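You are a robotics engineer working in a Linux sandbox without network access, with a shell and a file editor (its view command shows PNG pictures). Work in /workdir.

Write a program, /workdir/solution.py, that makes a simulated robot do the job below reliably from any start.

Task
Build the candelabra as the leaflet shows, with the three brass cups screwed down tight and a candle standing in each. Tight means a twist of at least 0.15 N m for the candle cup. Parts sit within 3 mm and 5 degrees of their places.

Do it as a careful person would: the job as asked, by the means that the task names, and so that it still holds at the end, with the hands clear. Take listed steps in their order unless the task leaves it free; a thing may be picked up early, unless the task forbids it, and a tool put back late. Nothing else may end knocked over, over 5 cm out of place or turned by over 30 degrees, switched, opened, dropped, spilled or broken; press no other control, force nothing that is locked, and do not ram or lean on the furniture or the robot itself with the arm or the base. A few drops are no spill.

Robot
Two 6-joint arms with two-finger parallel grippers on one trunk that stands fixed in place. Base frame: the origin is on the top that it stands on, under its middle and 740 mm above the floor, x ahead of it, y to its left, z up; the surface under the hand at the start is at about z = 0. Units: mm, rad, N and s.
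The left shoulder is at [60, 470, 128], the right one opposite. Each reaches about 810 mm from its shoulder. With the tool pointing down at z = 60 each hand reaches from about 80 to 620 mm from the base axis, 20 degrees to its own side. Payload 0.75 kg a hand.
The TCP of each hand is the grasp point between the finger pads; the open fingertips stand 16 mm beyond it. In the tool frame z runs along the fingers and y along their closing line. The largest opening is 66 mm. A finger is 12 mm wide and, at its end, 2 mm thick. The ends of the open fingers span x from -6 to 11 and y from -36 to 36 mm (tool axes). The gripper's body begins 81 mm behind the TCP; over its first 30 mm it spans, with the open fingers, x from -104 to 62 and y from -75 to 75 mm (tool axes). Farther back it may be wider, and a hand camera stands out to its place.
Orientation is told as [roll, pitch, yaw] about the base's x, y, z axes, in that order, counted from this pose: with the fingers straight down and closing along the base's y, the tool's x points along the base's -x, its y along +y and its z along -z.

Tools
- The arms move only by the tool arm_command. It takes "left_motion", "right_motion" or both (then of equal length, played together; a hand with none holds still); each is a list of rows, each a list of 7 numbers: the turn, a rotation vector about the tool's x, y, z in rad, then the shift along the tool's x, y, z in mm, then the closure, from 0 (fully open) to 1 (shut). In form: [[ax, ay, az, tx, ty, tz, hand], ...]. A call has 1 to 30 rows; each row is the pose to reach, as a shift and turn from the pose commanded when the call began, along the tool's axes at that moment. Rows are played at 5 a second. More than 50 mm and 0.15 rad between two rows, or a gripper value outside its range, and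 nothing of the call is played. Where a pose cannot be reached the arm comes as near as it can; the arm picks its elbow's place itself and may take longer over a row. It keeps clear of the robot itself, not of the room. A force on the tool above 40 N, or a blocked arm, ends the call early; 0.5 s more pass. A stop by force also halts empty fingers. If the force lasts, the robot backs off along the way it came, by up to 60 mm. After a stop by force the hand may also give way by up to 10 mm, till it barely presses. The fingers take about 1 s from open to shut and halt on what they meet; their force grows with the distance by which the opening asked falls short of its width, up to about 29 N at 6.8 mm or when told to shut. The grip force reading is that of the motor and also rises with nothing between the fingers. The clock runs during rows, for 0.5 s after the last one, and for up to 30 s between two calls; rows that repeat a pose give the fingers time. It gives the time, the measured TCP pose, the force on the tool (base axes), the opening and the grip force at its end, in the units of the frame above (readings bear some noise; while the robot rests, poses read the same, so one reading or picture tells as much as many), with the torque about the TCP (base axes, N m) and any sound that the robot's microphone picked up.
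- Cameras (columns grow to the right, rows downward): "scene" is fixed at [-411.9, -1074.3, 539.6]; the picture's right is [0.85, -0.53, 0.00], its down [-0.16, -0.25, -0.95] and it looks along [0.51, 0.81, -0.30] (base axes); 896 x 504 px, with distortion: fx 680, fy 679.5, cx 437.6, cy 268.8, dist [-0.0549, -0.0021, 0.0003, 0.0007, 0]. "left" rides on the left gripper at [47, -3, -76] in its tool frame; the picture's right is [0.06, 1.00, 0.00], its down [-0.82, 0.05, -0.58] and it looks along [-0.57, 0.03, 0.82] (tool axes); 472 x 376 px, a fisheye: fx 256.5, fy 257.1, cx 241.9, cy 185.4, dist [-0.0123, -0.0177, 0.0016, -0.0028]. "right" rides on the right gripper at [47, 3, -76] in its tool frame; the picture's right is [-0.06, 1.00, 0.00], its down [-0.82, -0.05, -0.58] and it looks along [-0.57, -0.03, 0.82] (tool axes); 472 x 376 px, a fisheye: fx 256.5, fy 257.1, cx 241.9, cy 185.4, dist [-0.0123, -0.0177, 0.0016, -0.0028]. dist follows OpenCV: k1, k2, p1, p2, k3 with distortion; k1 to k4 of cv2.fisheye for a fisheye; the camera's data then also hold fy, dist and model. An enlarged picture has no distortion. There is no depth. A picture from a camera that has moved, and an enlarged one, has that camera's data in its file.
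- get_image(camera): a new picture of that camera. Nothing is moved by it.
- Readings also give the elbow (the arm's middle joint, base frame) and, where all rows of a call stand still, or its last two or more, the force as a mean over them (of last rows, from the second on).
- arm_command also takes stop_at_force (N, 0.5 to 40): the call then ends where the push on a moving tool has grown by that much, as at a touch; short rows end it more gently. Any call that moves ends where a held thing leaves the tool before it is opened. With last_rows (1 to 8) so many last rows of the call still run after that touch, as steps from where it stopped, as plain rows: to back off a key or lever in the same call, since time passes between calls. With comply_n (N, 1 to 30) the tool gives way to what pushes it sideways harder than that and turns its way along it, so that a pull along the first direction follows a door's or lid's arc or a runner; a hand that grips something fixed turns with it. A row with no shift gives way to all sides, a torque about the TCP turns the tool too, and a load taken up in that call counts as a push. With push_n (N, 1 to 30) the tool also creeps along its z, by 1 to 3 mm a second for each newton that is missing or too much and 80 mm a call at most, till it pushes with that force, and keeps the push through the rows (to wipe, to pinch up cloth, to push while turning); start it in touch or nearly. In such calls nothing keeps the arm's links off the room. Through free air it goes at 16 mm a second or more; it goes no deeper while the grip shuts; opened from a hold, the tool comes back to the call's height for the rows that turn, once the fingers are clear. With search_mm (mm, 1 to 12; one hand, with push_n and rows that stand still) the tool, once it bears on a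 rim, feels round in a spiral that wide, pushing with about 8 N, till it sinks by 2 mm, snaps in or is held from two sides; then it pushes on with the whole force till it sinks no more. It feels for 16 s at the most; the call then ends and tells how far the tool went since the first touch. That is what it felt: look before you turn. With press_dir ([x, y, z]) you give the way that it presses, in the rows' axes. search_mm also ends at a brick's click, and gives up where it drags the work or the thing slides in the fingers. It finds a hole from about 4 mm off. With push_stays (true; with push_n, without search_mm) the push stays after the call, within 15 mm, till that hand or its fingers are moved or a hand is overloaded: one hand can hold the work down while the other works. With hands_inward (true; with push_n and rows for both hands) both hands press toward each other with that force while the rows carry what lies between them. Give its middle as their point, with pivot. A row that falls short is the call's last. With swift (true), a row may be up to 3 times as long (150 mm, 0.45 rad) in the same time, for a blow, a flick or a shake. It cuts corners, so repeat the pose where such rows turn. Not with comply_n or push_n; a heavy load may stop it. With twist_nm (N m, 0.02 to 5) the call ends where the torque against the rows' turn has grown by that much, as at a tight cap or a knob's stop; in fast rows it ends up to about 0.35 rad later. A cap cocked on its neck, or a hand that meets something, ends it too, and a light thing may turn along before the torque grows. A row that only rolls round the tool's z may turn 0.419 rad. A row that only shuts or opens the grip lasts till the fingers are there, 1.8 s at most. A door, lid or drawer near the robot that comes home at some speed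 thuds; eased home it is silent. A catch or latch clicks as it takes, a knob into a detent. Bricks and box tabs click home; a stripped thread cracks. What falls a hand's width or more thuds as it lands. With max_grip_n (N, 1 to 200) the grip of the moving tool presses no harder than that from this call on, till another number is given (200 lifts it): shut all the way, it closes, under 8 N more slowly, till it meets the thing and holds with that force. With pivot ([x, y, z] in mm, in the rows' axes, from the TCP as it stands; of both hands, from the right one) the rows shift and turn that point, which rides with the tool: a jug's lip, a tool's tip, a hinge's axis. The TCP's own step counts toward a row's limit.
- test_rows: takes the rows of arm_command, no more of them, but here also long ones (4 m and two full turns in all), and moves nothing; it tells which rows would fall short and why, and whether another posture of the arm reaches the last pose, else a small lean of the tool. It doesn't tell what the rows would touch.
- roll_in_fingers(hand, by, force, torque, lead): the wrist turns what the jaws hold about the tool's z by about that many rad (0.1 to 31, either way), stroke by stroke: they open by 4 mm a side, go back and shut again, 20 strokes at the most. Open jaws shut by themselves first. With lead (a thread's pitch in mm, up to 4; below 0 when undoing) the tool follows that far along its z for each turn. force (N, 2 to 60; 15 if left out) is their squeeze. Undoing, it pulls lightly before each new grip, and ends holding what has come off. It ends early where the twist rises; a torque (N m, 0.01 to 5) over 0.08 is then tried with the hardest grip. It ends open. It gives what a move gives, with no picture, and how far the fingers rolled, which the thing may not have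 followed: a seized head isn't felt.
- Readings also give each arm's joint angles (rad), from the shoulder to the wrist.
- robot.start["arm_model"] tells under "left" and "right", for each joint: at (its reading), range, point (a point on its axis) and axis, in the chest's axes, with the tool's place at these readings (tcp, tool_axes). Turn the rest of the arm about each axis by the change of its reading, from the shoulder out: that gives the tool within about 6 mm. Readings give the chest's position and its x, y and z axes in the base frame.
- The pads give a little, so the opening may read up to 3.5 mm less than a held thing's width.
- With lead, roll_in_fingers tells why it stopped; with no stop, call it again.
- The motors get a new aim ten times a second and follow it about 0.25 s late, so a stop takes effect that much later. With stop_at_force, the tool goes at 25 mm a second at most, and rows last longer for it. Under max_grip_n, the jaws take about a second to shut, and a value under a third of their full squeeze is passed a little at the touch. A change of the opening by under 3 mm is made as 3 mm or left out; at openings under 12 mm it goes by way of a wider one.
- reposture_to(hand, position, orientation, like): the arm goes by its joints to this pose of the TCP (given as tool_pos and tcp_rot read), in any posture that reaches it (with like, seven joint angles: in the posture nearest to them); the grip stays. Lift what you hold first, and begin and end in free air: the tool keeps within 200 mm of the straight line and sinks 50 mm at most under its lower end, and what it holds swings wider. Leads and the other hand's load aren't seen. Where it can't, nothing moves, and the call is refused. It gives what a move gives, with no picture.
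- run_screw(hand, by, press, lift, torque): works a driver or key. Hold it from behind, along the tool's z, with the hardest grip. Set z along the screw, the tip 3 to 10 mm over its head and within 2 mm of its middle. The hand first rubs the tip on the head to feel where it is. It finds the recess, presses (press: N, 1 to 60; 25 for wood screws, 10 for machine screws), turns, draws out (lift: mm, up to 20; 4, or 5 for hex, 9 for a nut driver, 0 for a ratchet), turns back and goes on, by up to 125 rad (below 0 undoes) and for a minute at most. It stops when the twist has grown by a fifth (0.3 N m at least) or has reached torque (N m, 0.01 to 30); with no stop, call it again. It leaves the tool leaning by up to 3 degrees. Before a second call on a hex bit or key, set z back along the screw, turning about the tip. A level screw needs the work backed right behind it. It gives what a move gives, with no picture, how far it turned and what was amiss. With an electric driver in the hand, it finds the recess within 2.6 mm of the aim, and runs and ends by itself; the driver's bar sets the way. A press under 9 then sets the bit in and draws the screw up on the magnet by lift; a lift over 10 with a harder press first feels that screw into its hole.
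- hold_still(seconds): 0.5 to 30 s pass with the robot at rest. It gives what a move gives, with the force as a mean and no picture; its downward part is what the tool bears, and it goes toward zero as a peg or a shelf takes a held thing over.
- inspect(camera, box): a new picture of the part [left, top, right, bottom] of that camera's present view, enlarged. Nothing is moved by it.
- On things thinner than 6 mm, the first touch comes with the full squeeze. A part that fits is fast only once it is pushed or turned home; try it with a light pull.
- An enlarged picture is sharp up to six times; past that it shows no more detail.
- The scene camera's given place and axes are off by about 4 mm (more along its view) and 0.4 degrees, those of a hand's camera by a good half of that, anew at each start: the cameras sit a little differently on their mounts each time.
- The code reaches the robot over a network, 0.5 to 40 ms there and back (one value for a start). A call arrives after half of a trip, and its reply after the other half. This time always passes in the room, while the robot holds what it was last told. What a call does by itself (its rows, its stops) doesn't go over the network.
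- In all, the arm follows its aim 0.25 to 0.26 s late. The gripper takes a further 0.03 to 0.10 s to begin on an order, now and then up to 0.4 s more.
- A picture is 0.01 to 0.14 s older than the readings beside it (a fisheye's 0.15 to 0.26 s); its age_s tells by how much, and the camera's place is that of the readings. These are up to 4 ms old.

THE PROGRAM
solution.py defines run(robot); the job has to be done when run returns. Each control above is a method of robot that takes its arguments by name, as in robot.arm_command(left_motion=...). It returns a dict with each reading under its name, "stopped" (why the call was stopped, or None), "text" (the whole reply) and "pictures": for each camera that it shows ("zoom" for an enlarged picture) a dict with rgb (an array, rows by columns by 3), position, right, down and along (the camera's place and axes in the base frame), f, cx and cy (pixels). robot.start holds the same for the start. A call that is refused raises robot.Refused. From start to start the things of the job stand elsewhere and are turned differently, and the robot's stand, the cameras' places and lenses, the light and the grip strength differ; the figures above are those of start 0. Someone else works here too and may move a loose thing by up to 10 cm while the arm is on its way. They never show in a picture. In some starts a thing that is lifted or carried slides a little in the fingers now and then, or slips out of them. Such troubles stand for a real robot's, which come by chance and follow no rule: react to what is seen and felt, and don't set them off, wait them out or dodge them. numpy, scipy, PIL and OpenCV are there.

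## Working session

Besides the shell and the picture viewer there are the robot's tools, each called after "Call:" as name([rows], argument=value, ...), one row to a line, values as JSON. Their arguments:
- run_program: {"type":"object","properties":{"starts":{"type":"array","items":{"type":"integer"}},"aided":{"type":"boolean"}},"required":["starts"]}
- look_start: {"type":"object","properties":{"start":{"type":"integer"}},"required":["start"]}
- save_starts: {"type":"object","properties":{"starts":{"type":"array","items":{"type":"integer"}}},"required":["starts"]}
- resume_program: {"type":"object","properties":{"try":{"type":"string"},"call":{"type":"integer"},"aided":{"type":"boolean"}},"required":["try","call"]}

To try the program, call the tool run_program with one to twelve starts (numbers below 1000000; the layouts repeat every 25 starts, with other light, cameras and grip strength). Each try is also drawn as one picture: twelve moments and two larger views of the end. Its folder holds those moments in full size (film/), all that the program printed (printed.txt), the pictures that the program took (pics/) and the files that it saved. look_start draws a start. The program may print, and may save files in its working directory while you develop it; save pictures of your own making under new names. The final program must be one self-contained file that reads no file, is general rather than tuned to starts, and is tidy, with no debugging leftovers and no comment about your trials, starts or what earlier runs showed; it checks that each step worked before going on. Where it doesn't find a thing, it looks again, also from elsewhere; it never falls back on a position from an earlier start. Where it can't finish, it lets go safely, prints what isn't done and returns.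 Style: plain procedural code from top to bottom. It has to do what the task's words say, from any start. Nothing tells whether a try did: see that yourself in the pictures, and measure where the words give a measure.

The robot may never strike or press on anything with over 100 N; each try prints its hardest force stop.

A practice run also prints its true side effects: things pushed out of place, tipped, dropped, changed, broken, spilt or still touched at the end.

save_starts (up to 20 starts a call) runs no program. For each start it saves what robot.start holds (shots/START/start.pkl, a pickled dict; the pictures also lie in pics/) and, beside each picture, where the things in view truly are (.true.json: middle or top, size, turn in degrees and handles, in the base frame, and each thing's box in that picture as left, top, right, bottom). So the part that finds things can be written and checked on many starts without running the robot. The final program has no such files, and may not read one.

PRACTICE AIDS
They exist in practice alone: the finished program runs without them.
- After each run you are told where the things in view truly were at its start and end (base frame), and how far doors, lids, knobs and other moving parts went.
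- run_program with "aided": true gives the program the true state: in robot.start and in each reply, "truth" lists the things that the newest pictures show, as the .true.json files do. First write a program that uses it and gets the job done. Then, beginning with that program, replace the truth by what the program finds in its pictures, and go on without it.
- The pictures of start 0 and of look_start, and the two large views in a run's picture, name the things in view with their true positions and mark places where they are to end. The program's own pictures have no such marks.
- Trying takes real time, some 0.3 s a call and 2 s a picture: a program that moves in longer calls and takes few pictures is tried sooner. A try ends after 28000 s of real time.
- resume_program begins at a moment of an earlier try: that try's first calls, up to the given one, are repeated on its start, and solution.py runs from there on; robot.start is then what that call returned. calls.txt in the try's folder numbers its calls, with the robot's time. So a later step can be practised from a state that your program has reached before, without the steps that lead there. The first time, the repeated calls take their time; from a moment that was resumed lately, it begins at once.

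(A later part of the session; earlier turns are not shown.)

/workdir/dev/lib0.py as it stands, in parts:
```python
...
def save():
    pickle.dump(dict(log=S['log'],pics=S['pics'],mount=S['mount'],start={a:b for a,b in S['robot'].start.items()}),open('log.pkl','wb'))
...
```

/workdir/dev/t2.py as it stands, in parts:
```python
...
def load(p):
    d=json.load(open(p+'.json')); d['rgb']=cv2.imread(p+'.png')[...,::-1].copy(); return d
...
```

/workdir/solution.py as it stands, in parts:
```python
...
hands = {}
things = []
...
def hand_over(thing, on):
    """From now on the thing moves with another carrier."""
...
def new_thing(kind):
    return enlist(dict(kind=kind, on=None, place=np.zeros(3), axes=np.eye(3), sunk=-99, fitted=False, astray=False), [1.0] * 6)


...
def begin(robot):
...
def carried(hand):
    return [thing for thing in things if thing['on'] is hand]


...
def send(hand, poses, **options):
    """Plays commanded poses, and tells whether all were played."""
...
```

Call:
run_program(starts=[169], aided=true)

```text
start 169: the program ran to its end; ended at 1179 s after 974 calls; force stops 0; side effects: none; picture: runs/060_start169/film.png
truly, at the start (base frame, mm): candelabra foot middle [224.0, 141.0, 83.0], turned -126.0 degrees; china stem middle [195.0, -200.0, 50.0], turned 180.0 degrees; brass collar middle [214.0, -325.0, 19.0], turned 169.0 degrees; brass arm middle [270.0, -260.0, 42.0], turned -90.0 degrees; drip pan middle [198.0, 485.0, 19.0], turned 180.0 degrees; dinner candle middle [365.0, -235.0, 78.0], turned 180.0 degrees; drip pan middle [222.0, 383.0, 19.0], turned 178.0 degrees; dinner candle middle [365.0, -295.0, 78.0], turned 180.0 degrees; drip pan middle [198.0, 315.0, 19.0], turned 180.0 degrees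; dinner candle middle [365.0, -355.0, 78.0], turned 180.0 degrees; candle cup middle [282.0, 485.0, 30.0], turned 180.0 degrees; candle cup middle [282.0, 400.0, 30.0], turned 180.0 degrees; candle cup middle [282.0, 315.0, 30.0], turned 180.0 degrees; leaflet middle [484.0, 345.0, 133.0], turned -105.0 degrees
truly, at the end (base frame, mm): candelabra foot middle [250.0, 45.0, 83.0], turned -149.0 degrees; china stem middle [250.0, 44.0, 72.0], turned -123.0 degrees; brass collar middle [250.0, 44.0, 116.0], turned -68.0 degrees; brass arm middle [250.0, 45.0, 125.0], turned 21.0 degrees; drip pan middle [334.0, 77.0, 143.0], turned 47.0 degrees; dinner candle middle [335.0, 77.0, 227.0], turned -78.0 degrees; drip pan middle [165.0, 12.0, 143.0], turned 164.0 degrees; dinner candle middle [250.0, 45.0, 243.0], turned -54.0 degrees; drip pan middle [250.0, 45.0, 159.0], turned -37.0 degrees; dinner candle middle [166.0, 13.0, 227.0], turned -61.0 degrees; candle cup middle [334.0, 77.0, 160.0], turned 105.0 degrees; candle cup middle [166.0, 12.0, 160.0], turned 141.0 degrees; candle cup middle [250.0, 45.0, 176.0], turned 175.0 degrees; leaflet middle [484.0, 345.0, 133.0], turned -105.0 degrees
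Setback: the hand does not get to the pan
The candelabra is built.
```

```bash
cd /workdir; cmp solution.py dev/final_v6.py && echo "solution is v6"; python3 - <<'EOF'
import pickle, glob, sys
sys.dont_write_bytecode = True
import solution as S
start = pickle.load(open(sorted(glob.glob('shots/*/start.pkl'))[0], 'rb'))
STOP = 'stopped in row 4 (left hand): the force on the tool passed its limit at 40 N'
for name, stopped, gap, force in (('stop, fingers loose (as recorded)', STOP, 9.4, 0.0), ('stop, still held', STOP, 7.3, 32.1), ('no stop, held', None, 7.3, 32.1)):
    class Robot:
        Refused = RuntimeError
        def arm_command(self, **k):
            return dict(start, stopped=stopped, text=stopped or 't: 1', left_finger_gap=gap, left_grip_force=force)
    r = Robot(); r.start = start
    S.begin(r)
    hand, foot = S.hands['left'], S.new_thing('foot')
    S.things.append(foot); S.hand_over(foot, hand)
    try:
        print(name, '->', S.send(hand, [hand['aim']]), 'carried', len(S.carried(hand)))
    except S.Stuck as e:
        print(name, '->', e)
EOF
```

```text
solution is v6
stop, fingers loose (as recorded) -> the foot slipped out of the fingers
stop, still held -> False carried 1
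no stop, held -> True carried 1
```

Call:
run_program(starts=[148,149,150,151,152,153,154,155,156,158,159,166])

```text
start 148: the program ran to its end; ended at 1136 s after 969 calls; force stops 0; side effects: none; picture: runs/061_start148/film.png
truly, at the start (base frame, mm): candelabra foot middle [262.0, 125.0, 83.0], turned -85.0 degrees; china stem middle [245.0, -200.0, 50.0], turned 180.0 degrees; brass collar middle [265.0, -258.0, 19.0], turned -156.0 degrees; brass arm middle [320.0, -260.0, 42.0], turned -90.0 degrees; drip pan middle [248.0, 485.0, 19.0], turned 180.0 degrees; dinner candle middle [415.0, -235.0, 78.0], turned 180.0 degrees; drip pan middle [248.0, 400.0, 19.0], turned 180.0 degrees; dinner candle middle [415.0, -295.0, 78.0], turned 180.0 degrees; drip pan middle [273.0, 311.0, 19.0], turned -176.0 degrees; dinner candle middle [415.0, -355.0, 78.0], turned 180.0 degrees; candle cup middle [332.0, 485.0, 30.0], turned 180.0 degrees; candle cup middle [332.0, 400.0, 30.0], turned 180.0 degrees; candle cup middle [332.0, 315.0, 30.0], turned 180.0 degrees; leaflet middle [559.0, 385.0, 133.0], turned -80.0 degrees
truly, at the end (base frame, mm): candelabra foot middle [264.0, 40.0, 83.0], turned -104.0 degrees; china stem middle [264.0, 40.0, 72.0], turned -47.0 degrees; brass collar middle [264.0, 40.0, 116.0], turned -48.0 degrees; brass arm middle [264.0, 40.0, 125.0], turned 21.0 degrees; drip pan middle [347.0, 73.0, 143.0], turned 108.0 degrees; dinner candle middle [348.0, 73.0, 227.0], turned -52.0 degrees; drip pan middle [180.0, 7.0, 143.0], turned -2.0 degrees; dinner candle middle [264.0, 40.0, 243.0], turned -37.0 degrees; drip pan middle [265.0, 40.0, 159.0], turned 170.0 degrees; dinner candle middle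 [180.0, 7.0, 227.0], turned -26.0 degrees; candle cup middle [348.0, 73.0, 160.0], turned -165.0 degrees; candle cup middle [180.0, 7.0, 160.0], turned -128.0 degrees; candle cup middle [264.0, 40.0, 176.0], turned -77.0 degrees; leaflet middle [559.0, 385.0, 133.0], turned -80.0 degrees; jar medallion middle [210.0, 700.0, 16.0], turned -90.0 degrees
Setback: the foot is not where it was expected
The candelabra is built.

start 149: the program ran to its end; ended at 1192 s after 1046 calls; force stops 0; side effects: none; picture: runs/061_start149/film.png
truly, at the start (base frame, mm): candelabra foot middle [239.0, 133.0, 83.0], turned -85.0 degrees; china stem middle [245.0, -200.0, 50.0], turned 180.0 degrees; brass collar middle [248.0, -269.0, 19.0], turned 178.0 degrees; brass arm middle [320.0, -260.0, 42.0], turned -90.0 degrees; drip pan middle [248.0, 485.0, 19.0], turned 180.0 degrees; dinner candle middle [415.0, -235.0, 78.0], turned 180.0 degrees; drip pan middle [272.0, 413.0, 19.0], turned -172.0 degrees; dinner candle middle [415.0, -295.0, 78.0], turned 180.0 degrees; drip pan middle [271.0, 338.0, 19.0], turned -175.0 degrees; dinner candle middle [415.0, -355.0, 78.0], turned 180.0 degrees; candle cup middle [332.0, 485.0, 30.0], turned 180.0 degrees; candle cup middle [332.0, 400.0, 30.0], turned 180.0 degrees; candle cup middle [332.0, 315.0, 30.0], turned 180.0 degrees; leaflet middle [573.0, 386.0, 133.0], turned -99.0 degrees
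truly, at the end (base frame, mm): candelabra foot middle [267.0, 47.0, 83.0], turned -86.0 degrees; china stem middle [267.0, 47.0, 72.0], turned 138.0 degrees; brass collar middle [267.0, 47.0, 116.0], turned 126.0 degrees; brass arm middle [267.0, 46.0, 125.0], turned -163.0 degrees; drip pan middle [181.0, 20.0, 143.0], turned -179.0 degrees; dinner candle middle [353.0, 73.0, 227.0], turned -51.0 degrees; drip pan middle [353.0, 72.0, 143.0], turned 39.0 degrees; dinner candle middle [267.0, 47.0, 243.0], turned -41.0 degrees; drip pan middle [267.0, 46.0, 159.0], turned 9.0 degrees; dinner candle middle [181.0, 20.0, 227.0], turned 154.0 degrees; candle cup middle [181.0, 20.0, 160.0], turned -150.0 degrees; candle cup middle [353.0, 73.0, 160.0], turned -132.0 degrees; candle cup middle [267.0, 47.0, 176.0], turned -134.0 degrees; leaflet middle [573.0, 386.0, 133.0], turned -99.0 degrees; jar medallion middle [210.0, 700.0, 16.0], turned -90.0 degrees
The candelabra is built.

start 150: the program ran to its end; ended at 1187 s after 1028 calls; force stops 0; side effects: none; picture: runs/061_start150/film.png
truly, at the start (base frame, mm): candelabra foot middle [242.0, 92.0, 83.0], turned -114.0 degrees; china stem middle [195.0, -250.0, 50.0], turned 180.0 degrees; brass collar middle [204.0, -384.0, 19.0], turned -177.0 degrees; brass arm middle [270.0, -310.0, 42.0], turned -90.0 degrees; drip pan middle [219.0, 449.0, 19.0], turned -179.0 degrees; dinner candle middle [365.0, -285.0, 78.0], turned 180.0 degrees; drip pan middle [224.0, 374.0, 19.0], turned 176.0 degrees; dinner candle middle [365.0, -345.0, 78.0], turned 180.0 degrees; drip pan middle [215.0, 304.0, 19.0], turned 178.0 degrees; dinner candle middle [365.0, -405.0, 78.0], turned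 180.0 degrees; candle cup middle [282.0, 435.0, 30.0], turned 180.0 degrees; candle cup middle [282.0, 350.0, 30.0], turned 180.0 degrees; candle cup middle [282.0, 265.0, 30.0], turned 180.0 degrees; leaflet middle [441.0, 364.0, 133.0], turned -90.0 degrees
truly, at the end (base frame, mm): candelabra foot middle [263.0, 49.0, 83.0], turned -105.0 degrees; china stem middle [262.0, 49.0, 72.0], turned -117.0 degrees; brass collar middle [263.0, 49.0, 116.0], turned -21.0 degrees; brass arm middle [263.0, 50.0, 125.0], turned 25.0 degrees; drip pan middle [345.0, 87.0, 143.0], turned 53.0 degrees; dinner candle middle [344.0, 87.0, 227.0], turned -53.0 degrees; drip pan middle [180.0, 12.0, 143.0], turned 52.0 degrees; dinner candle middle [263.0, 49.0, 243.0], turned -52.0 degrees; drip pan middle [262.0, 49.0, 159.0], turned 85.0 degrees; dinner candle middle [181.0, 13.0, 227.0], turned -27.0 degrees; candle cup middle [344.0, 87.0, 160.0], turned 155.0 degrees; candle cup middle [181.0, 12.0, 160.0], turned 164.0 degrees; candle cup middle [263.0, 49.0, 176.0], turned -99.0 degrees; leaflet middle [441.0, 364.0, 133.0], turned -90.0 degrees
The candelabra is built.

start 151: the program ran to its end; ended at 1101 s after 956 calls; force stops 0; side effects: none; picture: runs/061_start151/film.png
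truly, at the start (base frame, mm): candelabra foot middle [298.0, 180.0, 83.0], turned -75.0 degrees; china stem middle [245.0, -200.0, 50.0], turned 180.0 degrees; brass collar middle [261.0, -255.0, 19.0], turned -178.0 degrees; brass arm middle [320.0, -260.0, 42.0], turned -90.0 degrees; drip pan middle [269.0, 472.0, 19.0], turned -174.0 degrees; dinner candle middle [415.0, -235.0, 78.0], turned 180.0 degrees; drip pan middle [248.0, 400.0, 19.0], turned 180.0 degrees; dinner candle middle [415.0, -295.0, 78.0], turned 180.0 degrees; drip pan middle [248.0, 315.0, 19.0], turned 180.0 degrees; dinner candle middle [415.0, -355.0, 78.0], turned 180.0 degrees; candle cup middle [332.0, 485.0, 30.0], turned 180.0 degrees; candle cup middle [332.0, 400.0, 30.0], turned 180.0 degrees; candle cup middle [332.0, 315.0, 30.0], turned 180.0 degrees; leaflet middle [571.0, 378.0, 133.0], turned -109.0 degrees
truly, at the end (base frame, mm): candelabra foot middle [270.0, 46.0, 83.0], turned -88.0 degrees; china stem middle [270.0, 46.0, 72.0], turned 121.0 degrees; brass collar middle [271.0, 47.0, 116.0], turned -70.0 degrees; brass arm middle [270.0, 46.0, 125.0], turned -163.0 degrees; drip pan middle [184.0, 20.0, 143.0], turned -148.0 degrees; dinner candle middle [356.0, 71.0, 227.0], turned -52.0 degrees; drip pan middle [357.0, 72.0, 143.0], turned 40.0 degrees; dinner candle middle [270.0, 46.0, 243.0], turned -48.0 degrees; drip pan middle [270.0, 46.0, 159.0], turned 119.0 degrees; dinner candle middle [184.0, 20.0, 227.0], turned 154.0 degrees; candle cup middle [184.0, 21.0, 160.0], turned 180.0 degrees; candle cup middle [357.0, 72.0, 160.0], turned -88.0 degrees; candle cup middle [270.0, 46.0, 176.0], turned -77.0 degrees; leaflet middle [571.0, 378.0,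 133.0], turned -109.0 degrees; jar medallion middle [210.0, 700.0, 16.0], turned -90.0 degrees
The candelabra is built.

start 152: the program ran to its end; ended at 1169 s after 1002 calls; force stops 0; side effects: none; picture: runs/061_start152/film.png
truly, at the start (base frame, mm): candelabra foot middle [281.0, 79.0, 83.0], turned -75.0 degrees; china stem middle [245.0, -250.0, 50.0], turned 180.0 degrees; brass collar middle [267.0, -345.0, 19.0], turned -164.0 degrees; brass arm middle [320.0, -310.0, 42.0], turned -90.0 degrees; drip pan middle [248.0, 435.0, 19.0], turned 180.0 degrees; dinner candle middle [415.0, -285.0, 78.0], turned 180.0 degrees; drip pan middle [248.0, 350.0, 19.0], turned 180.0 degrees; dinner candle middle [415.0, -345.0, 78.0], turned 180.0 degrees; drip pan middle [275.0, 271.0, 19.0], turned -178.0 degrees; dinner candle middle [415.0, -405.0, 78.0], turned 180.0 degrees; candle cup middle [332.0, 435.0, 30.0], turned 180.0 degrees; candle cup middle [332.0, 350.0, 30.0], turned 180.0 degrees; candle cup middle [332.0, 265.0, 30.0], turned 180.0 degrees; leaflet middle [662.0, 374.0, 133.0], turned -89.0 degrees
truly, at the end (base frame, mm): candelabra foot middle [257.0, 43.0, 83.0], turned -91.0 degrees; china stem middle [257.0, 43.0, 72.0], turned -104.0 degrees; brass collar middle [257.0, 43.0, 116.0], turned -165.0 degrees; brass arm middle [257.0, 43.0, 125.0], turned 22.0 degrees; drip pan middle [340.0, 76.0, 143.0], turned 72.0 degrees; dinner candle middle [340.0, 76.0, 227.0], turned -73.0 degrees; drip pan middle [173.0, 9.0, 143.0], turned 117.0 degrees; dinner candle middle [257.0, 43.0, 243.0], turned -37.0 degrees; drip pan middle [257.0, 43.0, 159.0], turned -5.0 degrees; dinner candle middle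 [173.0, 10.0, 227.0], turned -26.0 degrees; candle cup middle [341.0, 76.0, 160.0], turned -150.0 degrees; candle cup middle [173.0, 10.0, 160.0], turned -137.0 degrees; candle cup middle [257.0, 43.0, 176.0], turned -132.0 degrees; jar medallion middle [210.0, 650.0, 16.0], turned -90.0 degrees
The candelabra is built.

start 153: the program ran to its end; ended at 1125 s after 1014 calls; force stops 0; side effects: none; picture: runs/061_start153/film.png
truly, at the start (base frame, mm): candelabra foot middle [268.0, 102.0, 83.0], turned -89.0 degrees; china stem middle [245.0, -250.0, 50.0], turned 180.0 degrees; brass collar middle [264.0, -322.0, 19.0], turned 175.0 degrees; brass arm middle [320.0, -310.0, 42.0], turned -90.0 degrees; drip pan middle [248.0, 435.0, 19.0], turned 180.0 degrees; dinner candle middle [415.0, -285.0, 78.0], turned 180.0 degrees; drip pan middle [248.0, 350.0, 19.0], turned 180.0 degrees; dinner candle middle [415.0, -345.0, 78.0], turned 180.0 degrees; drip pan middle [248.0, 265.0, 19.0], turned 180.0 degrees; dinner candle middle [415.0, -405.0, 78.0], turned 180.0 degrees; candle cup middle [332.0, 435.0, 30.0], turned 180.0 degrees; candle cup middle [332.0, 350.0, 30.0], turned 180.0 degrees; candle cup middle [332.0, 265.0, 30.0], turned 180.0 degrees; leaflet middle [588.0, 347.0, 133.0], turned -75.0 degrees
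truly, at the end (base frame, mm): candelabra foot middle [254.0, 41.0, 83.0], turned -101.0 degrees; china stem middle [254.0, 41.0, 72.0], turned 158.0 degrees; brass collar middle [254.0, 41.0, 116.0], turned -77.0 degrees; brass arm middle [254.0, 41.0, 125.0], turned 30.0 degrees; drip pan middle [332.0, 84.0, 143.0], turned 126.0 degrees; dinner candle middle [332.0, 85.0, 227.0], turned -51.0 degrees; drip pan middle [175.0, -4.0, 143.0], turned 132.0 degrees; dinner candle middle [254.0, 40.0, 243.0], turned -52.0 degrees; drip pan middle [254.0, 40.0, 159.0], turned -148.0 degrees; dinner candle middle [175.0, -4.0, 227.0], turned 155.0 degrees; candle cup middle [332.0, 85.0, 160.0], turned -149.0 degrees; candle cup middle [175.0, -3.0, 160.0], turned -165.0 degrees; candle cup middle [254.0, 41.0, 176.0], turned -114.0 degrees; leaflet middle [588.0, 347.0, 133.0], turned -75.0 degrees; jar medallion middle [210.0, 650.0, 16.0], turned -90.0 degrees
The candelabra is built.

start 154: the program ran to its end; ended at 1132 s after 988 calls; force stops 0; side effects: none; picture: runs/061_start154/film.png
truly, at the start (base frame, mm): candelabra foot middle [238.0, 123.0, 83.0], turned -95.0 degrees; china stem middle [195.0, -200.0, 50.0], turned 180.0 degrees; brass collar middle [217.0, -344.0, 19.0], turned 179.0 degrees; brass arm middle [270.0, -260.0, 42.0], turned -90.0 degrees; drip pan middle [224.0, 482.0, 19.0], turned 175.0 degrees; dinner candle middle [365.0, -235.0, 78.0], turned 180.0 degrees; drip pan middle [198.0, 400.0, 19.0], turned 180.0 degrees; dinner candle middle [365.0, -295.0, 78.0], turned 180.0 degrees; drip pan middle [198.0, 315.0, 19.0], turned 180.0 degrees; dinner candle middle [365.0, -355.0, 78.0], turned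 180.0 degrees; candle cup middle [282.0, 485.0, 30.0], turned 180.0 degrees; candle cup middle [282.0, 400.0, 30.0], turned 180.0 degrees; candle cup middle [282.0, 315.0, 30.0], turned 180.0 degrees; leaflet middle [444.0, 337.0, 133.0], turned -93.0 degrees
truly, at the end (base frame, mm): candelabra foot middle [253.0, 38.0, 83.0], turned -86.0 degrees; china stem middle [252.0, 38.0, 72.0], turned -131.0 degrees; brass collar middle [253.0, 38.0, 116.0], turned -46.0 degrees; brass arm middle [252.0, 38.0, 125.0], turned -154.0 degrees; drip pan middle [171.0, -2.0, 143.0], turned -152.0 degrees; dinner candle middle [333.0, 77.0, 227.0], turned -77.0 degrees; drip pan middle [334.0, 77.0, 143.0], turned 90.0 degrees; dinner candle middle [252.0, 39.0, 243.0], turned -66.0 degrees; drip pan middle [252.0, 38.0, 159.0], turned 106.0 degrees; dinner candle middle [172.0, -3.0, 227.0], turned -40.0 degrees; candle cup middle [172.0, -2.0, 160.0], turned -163.0 degrees; candle cup middle [333.0, 78.0, 160.0], turned -81.0 degrees; candle cup middle [253.0, 38.0, 176.0], turned -97.0 degrees; leaflet middle [444.0, 337.0, 133.0], turned -93.0 degrees
The candelabra is built.

start 155: the program ran to its end; ended at 1125 s after 981 calls; force stops 0; side effects: none; picture: runs/061_start155/film.png
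truly, at the start (base frame, mm): candelabra foot middle [242.0, 139.0, 83.0], turned -84.0 degrees; china stem middle [195.0, -200.0, 50.0], turned 180.0 degrees; brass collar middle [193.0, -282.0, 19.0], turned 178.0 degrees; brass arm middle [270.0, -260.0, 42.0], turned -90.0 degrees; drip pan middle [198.0, 485.0, 19.0], turned 180.0 degrees; dinner candle middle [365.0, -235.0, 78.0], turned 180.0 degrees; drip pan middle [198.0, 400.0, 19.0], turned 180.0 degrees; dinner candle middle [365.0, -295.0, 78.0], turned 180.0 degrees; drip pan middle [198.0, 315.0, 19.0], turned 180.0 degrees; dinner candle middle [365.0, -355.0, 78.0], turned 180.0 degrees; candle cup middle [282.0, 485.0, 30.0], turned 180.0 degrees; candle cup middle [282.0, 400.0, 30.0], turned 180.0 degrees; candle cup middle [282.0, 315.0, 30.0], turned 180.0 degrees; leaflet middle [510.0, 407.0, 133.0], turned -91.0 degrees
truly, at the end (base frame, mm): candelabra foot middle [277.0, 49.0, 83.0], turned -71.0 degrees; china stem middle [276.0, 49.0, 72.0], turned 66.0 degrees; brass collar middle [276.0, 49.0, 116.0], turned -96.0 degrees; brass arm middle [276.0, 49.0, 125.0], turned -162.0 degrees; drip pan middle [190.0, 22.0, 143.0], turned -147.0 degrees; dinner candle middle [362.0, 76.0, 227.0], turned -78.0 degrees; drip pan middle [362.0, 76.0, 143.0], turned 72.0 degrees; dinner candle middle [276.0, 50.0, 243.0], turned -68.0 degrees; drip pan middle [277.0, 49.0, 159.0], turned -161.0 degrees; dinner candle middle [191.0, 21.0, 227.0], turned 152.0 degrees; candle cup middle [191.0, 22.0, 160.0], turned -76.0 degrees; candle cup middle [362.0, 76.0, 160.0], turned -129.0 degrees; candle cup middle [277.0, 49.0, 176.0], turned 165.0 degrees; leaflet middle [510.0, 407.0, 133.0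], turned -91.0 degrees; jar medallion middle [160.0, 700.0, 16.0], turned -90.0 degrees
Setback: the foot is not where it was expected
The candelabra is built.

start 156: the program ran to its end; ended at 1150 s after 1022 calls; force stops 0; side effects: none; picture: runs/061_start156/film.png
truly, at the start (base frame, mm): candelabra foot middle [246.0, 92.0, 83.0], turned -109.0 degrees; china stem middle [245.0, -250.0, 50.0], turned 180.0 degrees; brass collar middle [275.0, -328.0, 19.0], turned 174.0 degrees; brass arm middle [320.0, -310.0, 42.0], turned -90.0 degrees; drip pan middle [248.0, 435.0, 19.0], turned 180.0 degrees; dinner candle middle [415.0, -285.0, 78.0], turned 180.0 degrees; drip pan middle [248.0, 350.0, 19.0], turned 180.0 degrees; dinner candle middle [415.0, -345.0, 78.0], turned 180.0 degrees; drip pan middle [273.0, 266.0, 19.0], turned -178.0 degrees; dinner candle middle [415.0, -405.0, 78.0], turned 180.0 degrees; candle cup middle [332.0, 435.0, 30.0], turned 180.0 degrees; candle cup middle [332.0, 350.0, 30.0], turned 180.0 degrees; candle cup middle [332.0, 265.0, 30.0], turned 180.0 degrees; leaflet middle [655.0, 305.0, 133.0], turned -93.0 degrees
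truly, at the end (base frame, mm): candelabra foot middle [267.0, 47.0, 83.0], turned -118.0 degrees; china stem middle [268.0, 47.0, 72.0], turned -106.0 degrees; brass collar middle [268.0, 47.0, 116.0], turned -122.0 degrees; brass arm middle [268.0, 47.0, 125.0], turned 24.0 degrees; drip pan middle [350.0, 83.0, 143.0], turned 75.0 degrees; dinner candle middle [350.0, 83.0, 227.0], turned -69.0 degrees; drip pan middle [185.0, 10.0, 143.0], turned 104.0 degrees; dinner candle middle [267.0, 46.0, 243.0], turned -38.0 degrees; drip pan middle [268.0, 47.0, 159.0], turned -132.0 degrees; dinner candle middle [186.0, 10.0, 227.0], turned -26.0 degrees; candle cup middle [350.0, 83.0, 160.0], turned -150.0 degrees; candle cup middle [185.0, 10.0, 160.0], turned -167.0 degrees; candle cup middle [267.0, 47.0, 176.0], turned -147.0 degrees; jar medallion middle [210.0, 650.0, 16.0], turned -90.0 degrees
The candelabra is built.

start 158: the program ran to its end; ended at 1114 s after 982 calls; force stops 0; side effects: none; picture: runs/061_start158/film.png
truly, at the start (base frame, mm): candelabra foot middle [314.0, 151.0, 83.0], turned -119.0 degrees; china stem middle [245.0, -200.0, 50.0], turned 180.0 degrees; brass collar middle [267.0, -316.0, 19.0], turned -174.0 degrees; brass arm middle [320.0, -260.0, 42.0], turned -90.0 degrees; drip pan middle [270.0, 472.0, 19.0], turned 179.0 degrees; dinner candle middle [415.0, -235.0, 78.0], turned 180.0 degrees; drip pan middle [272.0, 384.0, 19.0], turned -175.0 degrees; dinner candle middle [415.0, -295.0, 78.0], turned 180.0 degrees; drip pan middle [248.0, 315.0, 19.0], turned 180.0 degrees; dinner candle middle [415.0, -355.0, 78.0], turned 180.0 degrees; candle cup middle [332.0, 485.0, 30.0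], turned 180.0 degrees; candle cup middle [332.0, 400.0, 30.0], turned 180.0 degrees; candle cup middle [332.0, 315.0, 30.0], turned 180.0 degrees; leaflet middle [617.0, 386.0, 133.0], turned -100.0 degrees
truly, at the end (base frame, mm): candelabra foot middle [275.0, 58.0, 83.0], turned -135.0 degrees; china stem middle [275.0, 59.0, 72.0], turned 86.0 degrees; brass collar middle [275.0, 59.0, 116.0], turned -89.0 degrees; brass arm middle [275.0, 58.0, 125.0], turned 23.0 degrees; drip pan middle [358.0, 93.0, 143.0], turned 92.0 degrees; dinner candle middle [358.0, 93.0, 227.0], turned -63.0 degrees; drip pan middle [192.0, 23.0, 143.0], turned 134.0 degrees; dinner candle middle [275.0, 58.0, 243.0], turned -52.0 degrees; drip pan middle [275.0, 58.0, 159.0], turned 130.0 degrees; dinner candle middle [192.0, 22.0, 227.0], turned 154.0 degrees; candle cup middle [358.0, 93.0, 160.0], turned -167.0 degrees; candle cup middle [192.0, 23.0, 160.0], turned 176.0 degrees; candle cup middle [275.0, 58.0, 176.0], turned -164.0 degrees; leaflet middle [617.0, 386.0, 133.0], turned -100.0 degrees; jar medallion middle [210.0, 700.0, 16.0], turned -90.0 degrees; brass bridge middle [120.0, 700.0, 24.0], turned -90.0 degrees
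The candelabra is built.

start 159: the program ran to its end; ended at 1169 s after 1024 calls; force stops 0; side effects: none; picture: runs/061_start159/film.png
truly, at the start (base frame, mm): candelabra foot middle [276.0, 135.0, 83.0], turned -90.0 degrees; china stem middle [245.0, -250.0, 50.0], turned 180.0 degrees; brass collar middle [258.0, -346.0, 19.0], turned 178.0 degrees; brass arm middle [320.0, -310.0, 42.0], turned -90.0 degrees; drip pan middle [248.0, 435.0, 19.0], turned 180.0 degrees; dinner candle middle [415.0, -285.0, 78.0], turned 180.0 degrees; drip pan middle [248.0, 350.0, 19.0], turned 180.0 degrees; dinner candle middle [415.0, -345.0, 78.0], turned 180.0 degrees; drip pan middle [273.0, 259.0, 19.0], turned 175.0 degrees; dinner candle middle [415.0, -405.0, 78.0], turned 180.0 degrees; candle cup middle [332.0, 435.0, 30.0], turned 180.0 degrees; candle cup middle [332.0, 350.0, 30.0], turned 180.0 degrees; candle cup middle [332.0, 265.0, 30.0], turned 180.0 degrees; leaflet middle [622.0, 244.0, 133.0], turned -86.0 degrees
truly, at the end (base frame, mm): candelabra foot middle [251.0, 49.0, 83.0], turned -108.0 degrees; china stem middle [251.0, 48.0, 72.0], turned 104.0 degrees; brass collar middle [251.0, 49.0, 116.0], turned 180.0 degrees; brass arm middle [252.0, 49.0, 125.0], turned 22.0 degrees; drip pan middle [336.0, 83.0, 143.0], turned -20.0 degrees; dinner candle middle [335.0, 83.0, 227.0], turned -64.0 degrees; drip pan middle [168.0, 14.0, 143.0], turned 19.0 degrees; dinner candle middle [251.0, 49.0, 243.0], turned -53.0 degrees; drip pan middle [251.0, 48.0, 159.0], turned 77.0 degrees; dinner candle middle [169.0, 14.0, 227.0], turned -27.0 degrees; candle cup middle [335.0, 83.0, 160.0], turned -162.0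 degrees; candle cup middle [168.0, 14.0, 160.0], turned -153.0 degrees; candle cup middle [251.0, 49.0, 176.0], turned -128.0 degrees; jar medallion middle [210.0, 650.0, 16.0], turned -90.0 degrees
The candelabra is built.

start 166: the program ran to its end; ended at 1138 s after 962 calls; force stops 0; side effects: none; picture: runs/061_start166/film.png
truly, at the start (base frame, mm): candelabra foot middle [192.0, 183.0, 83.0], turned -103.0 degrees; china stem middle [195.0, -200.0, 50.0], turned 180.0 degrees; brass collar middle [197.0, -263.0, 19.0], turned 161.0 degrees; brass arm middle [270.0, -260.0, 42.0], turned -90.0 degrees; drip pan middle [198.0, 485.0, 19.0], turned 180.0 degrees; dinner candle middle [365.0, -235.0, 78.0], turned 180.0 degrees; drip pan middle [198.0, 400.0, 19.0], turned 180.0 degrees; dinner candle middle [365.0, -295.0, 78.0], turned 180.0 degrees; drip pan middle [198.0, 313.0, 19.0], turned 179.0 degrees; dinner candle middle [365.0, -355.0, 78.0], turned 180.0 degrees; candle cup middle [282.0, 485.0, 30.0], turned 180.0 degrees; candle cup middle [282.0, 400.0, 30.0], turned 180.0 degrees; candle cup middle [282.0, 315.0, 30.0], turned 180.0 degrees; leaflet middle [475.0, 351.0, 133.0], turned -103.0 degrees
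truly, at the end (base frame, mm): candelabra foot middle [256.0, 38.0, 83.0], turned -81.0 degrees; china stem middle [256.0, 38.0, 72.0], turned -67.0 degrees; brass collar middle [256.0, 38.0, 116.0], turned -91.0 degrees; brass arm middle [256.0, 38.0, 125.0], turned -157.0 degrees; drip pan middle [174.0, 2.0, 143.0], turned -155.0 degrees; dinner candle middle [339.0, 73.0, 227.0], turned -67.0 degrees; drip pan middle [339.0, 73.0, 143.0], turned 110.0 degrees; dinner candle middle [257.0, 38.0, 243.0], turned -52.0 degrees; drip pan middle [256.0, 38.0, 159.0], turned 106.0 degrees; dinner candle middle [174.0, 2.0, 227.0], turned 154.0 degrees; candle cup middle [174.0, 2.0, 160.0], turned -106.0 degrees; candle cup middle [339.0, 73.0, 160.0], turned -150.0 degrees; candle cup middle [256.0, 38.0, 176.0], turned 168.0 degrees; leaflet middle [475.0, 351.0, 133.0], turned -103.0 degrees
The candelabra is built.
```

```bash
cd /workdir; python3 - <<'EOF'
import glob
from PIL import Image, ImageDraw
runs = sorted(glob.glob('runs/061_start*'))
M = Image.new('RGB', (4 * 448, 3 * 252))
for k, run in enumerate(runs):
    fs = sorted(glob.glob(run + '/film/*.png') + glob.glob(run + '/film/*.jpg'))
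    im = Image.open(run + '/film.png').convert('RGB').crop((960, 410, 1280, 590)).resize((448, 252), Image.LANCZOS)
    M.paste(im, (k % 4 * 448, k // 4 * 252)); ImageDraw.Draw(M).text((k % 4 * 448 + 4, k // 4 * 252 + 236), run.split('_')[1], fill=(0, 255, 0))
M.save('/tmp/ends.png')
EOF
cmp solution.py runs/061_start166/solution.py && echo "solution.py is the tried one"; grep -nE "open\(|pickle|truth|DEV|debug|TODO|trial|\bstart [0-9]" solution.py; grep -nE "^import|^from|print\(" solution.py
```

```text
solution.py is the tried one
7:import time
8:from itertools import islice
10:import cv2
11:import numpy as np
12:from scipy.spatial.transform import Rotation
13:from scipy.stats import theilslopes
1895:            print('Setback:', trouble)
1950:            print('Setback:', trouble)
1969:                print('Setback:', trouble)
1994:        print('Stopped:', trouble)
1997:    print('Not done, as these parts are not fitted: ' + ', '.join(missing) if missing else 'The candelabra is built.')
```

View /tmp/ends.png

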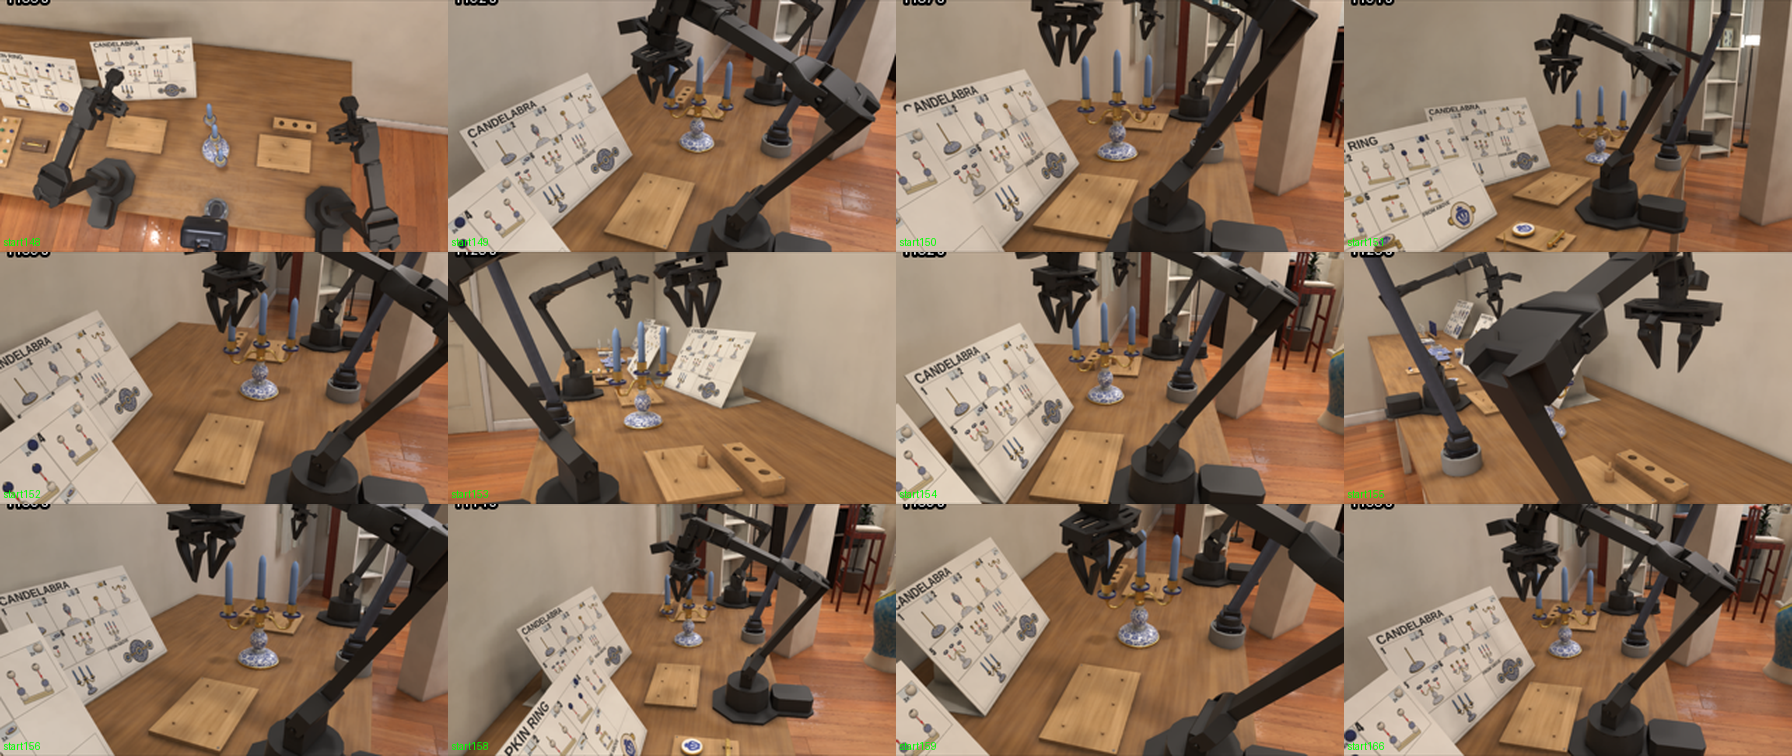

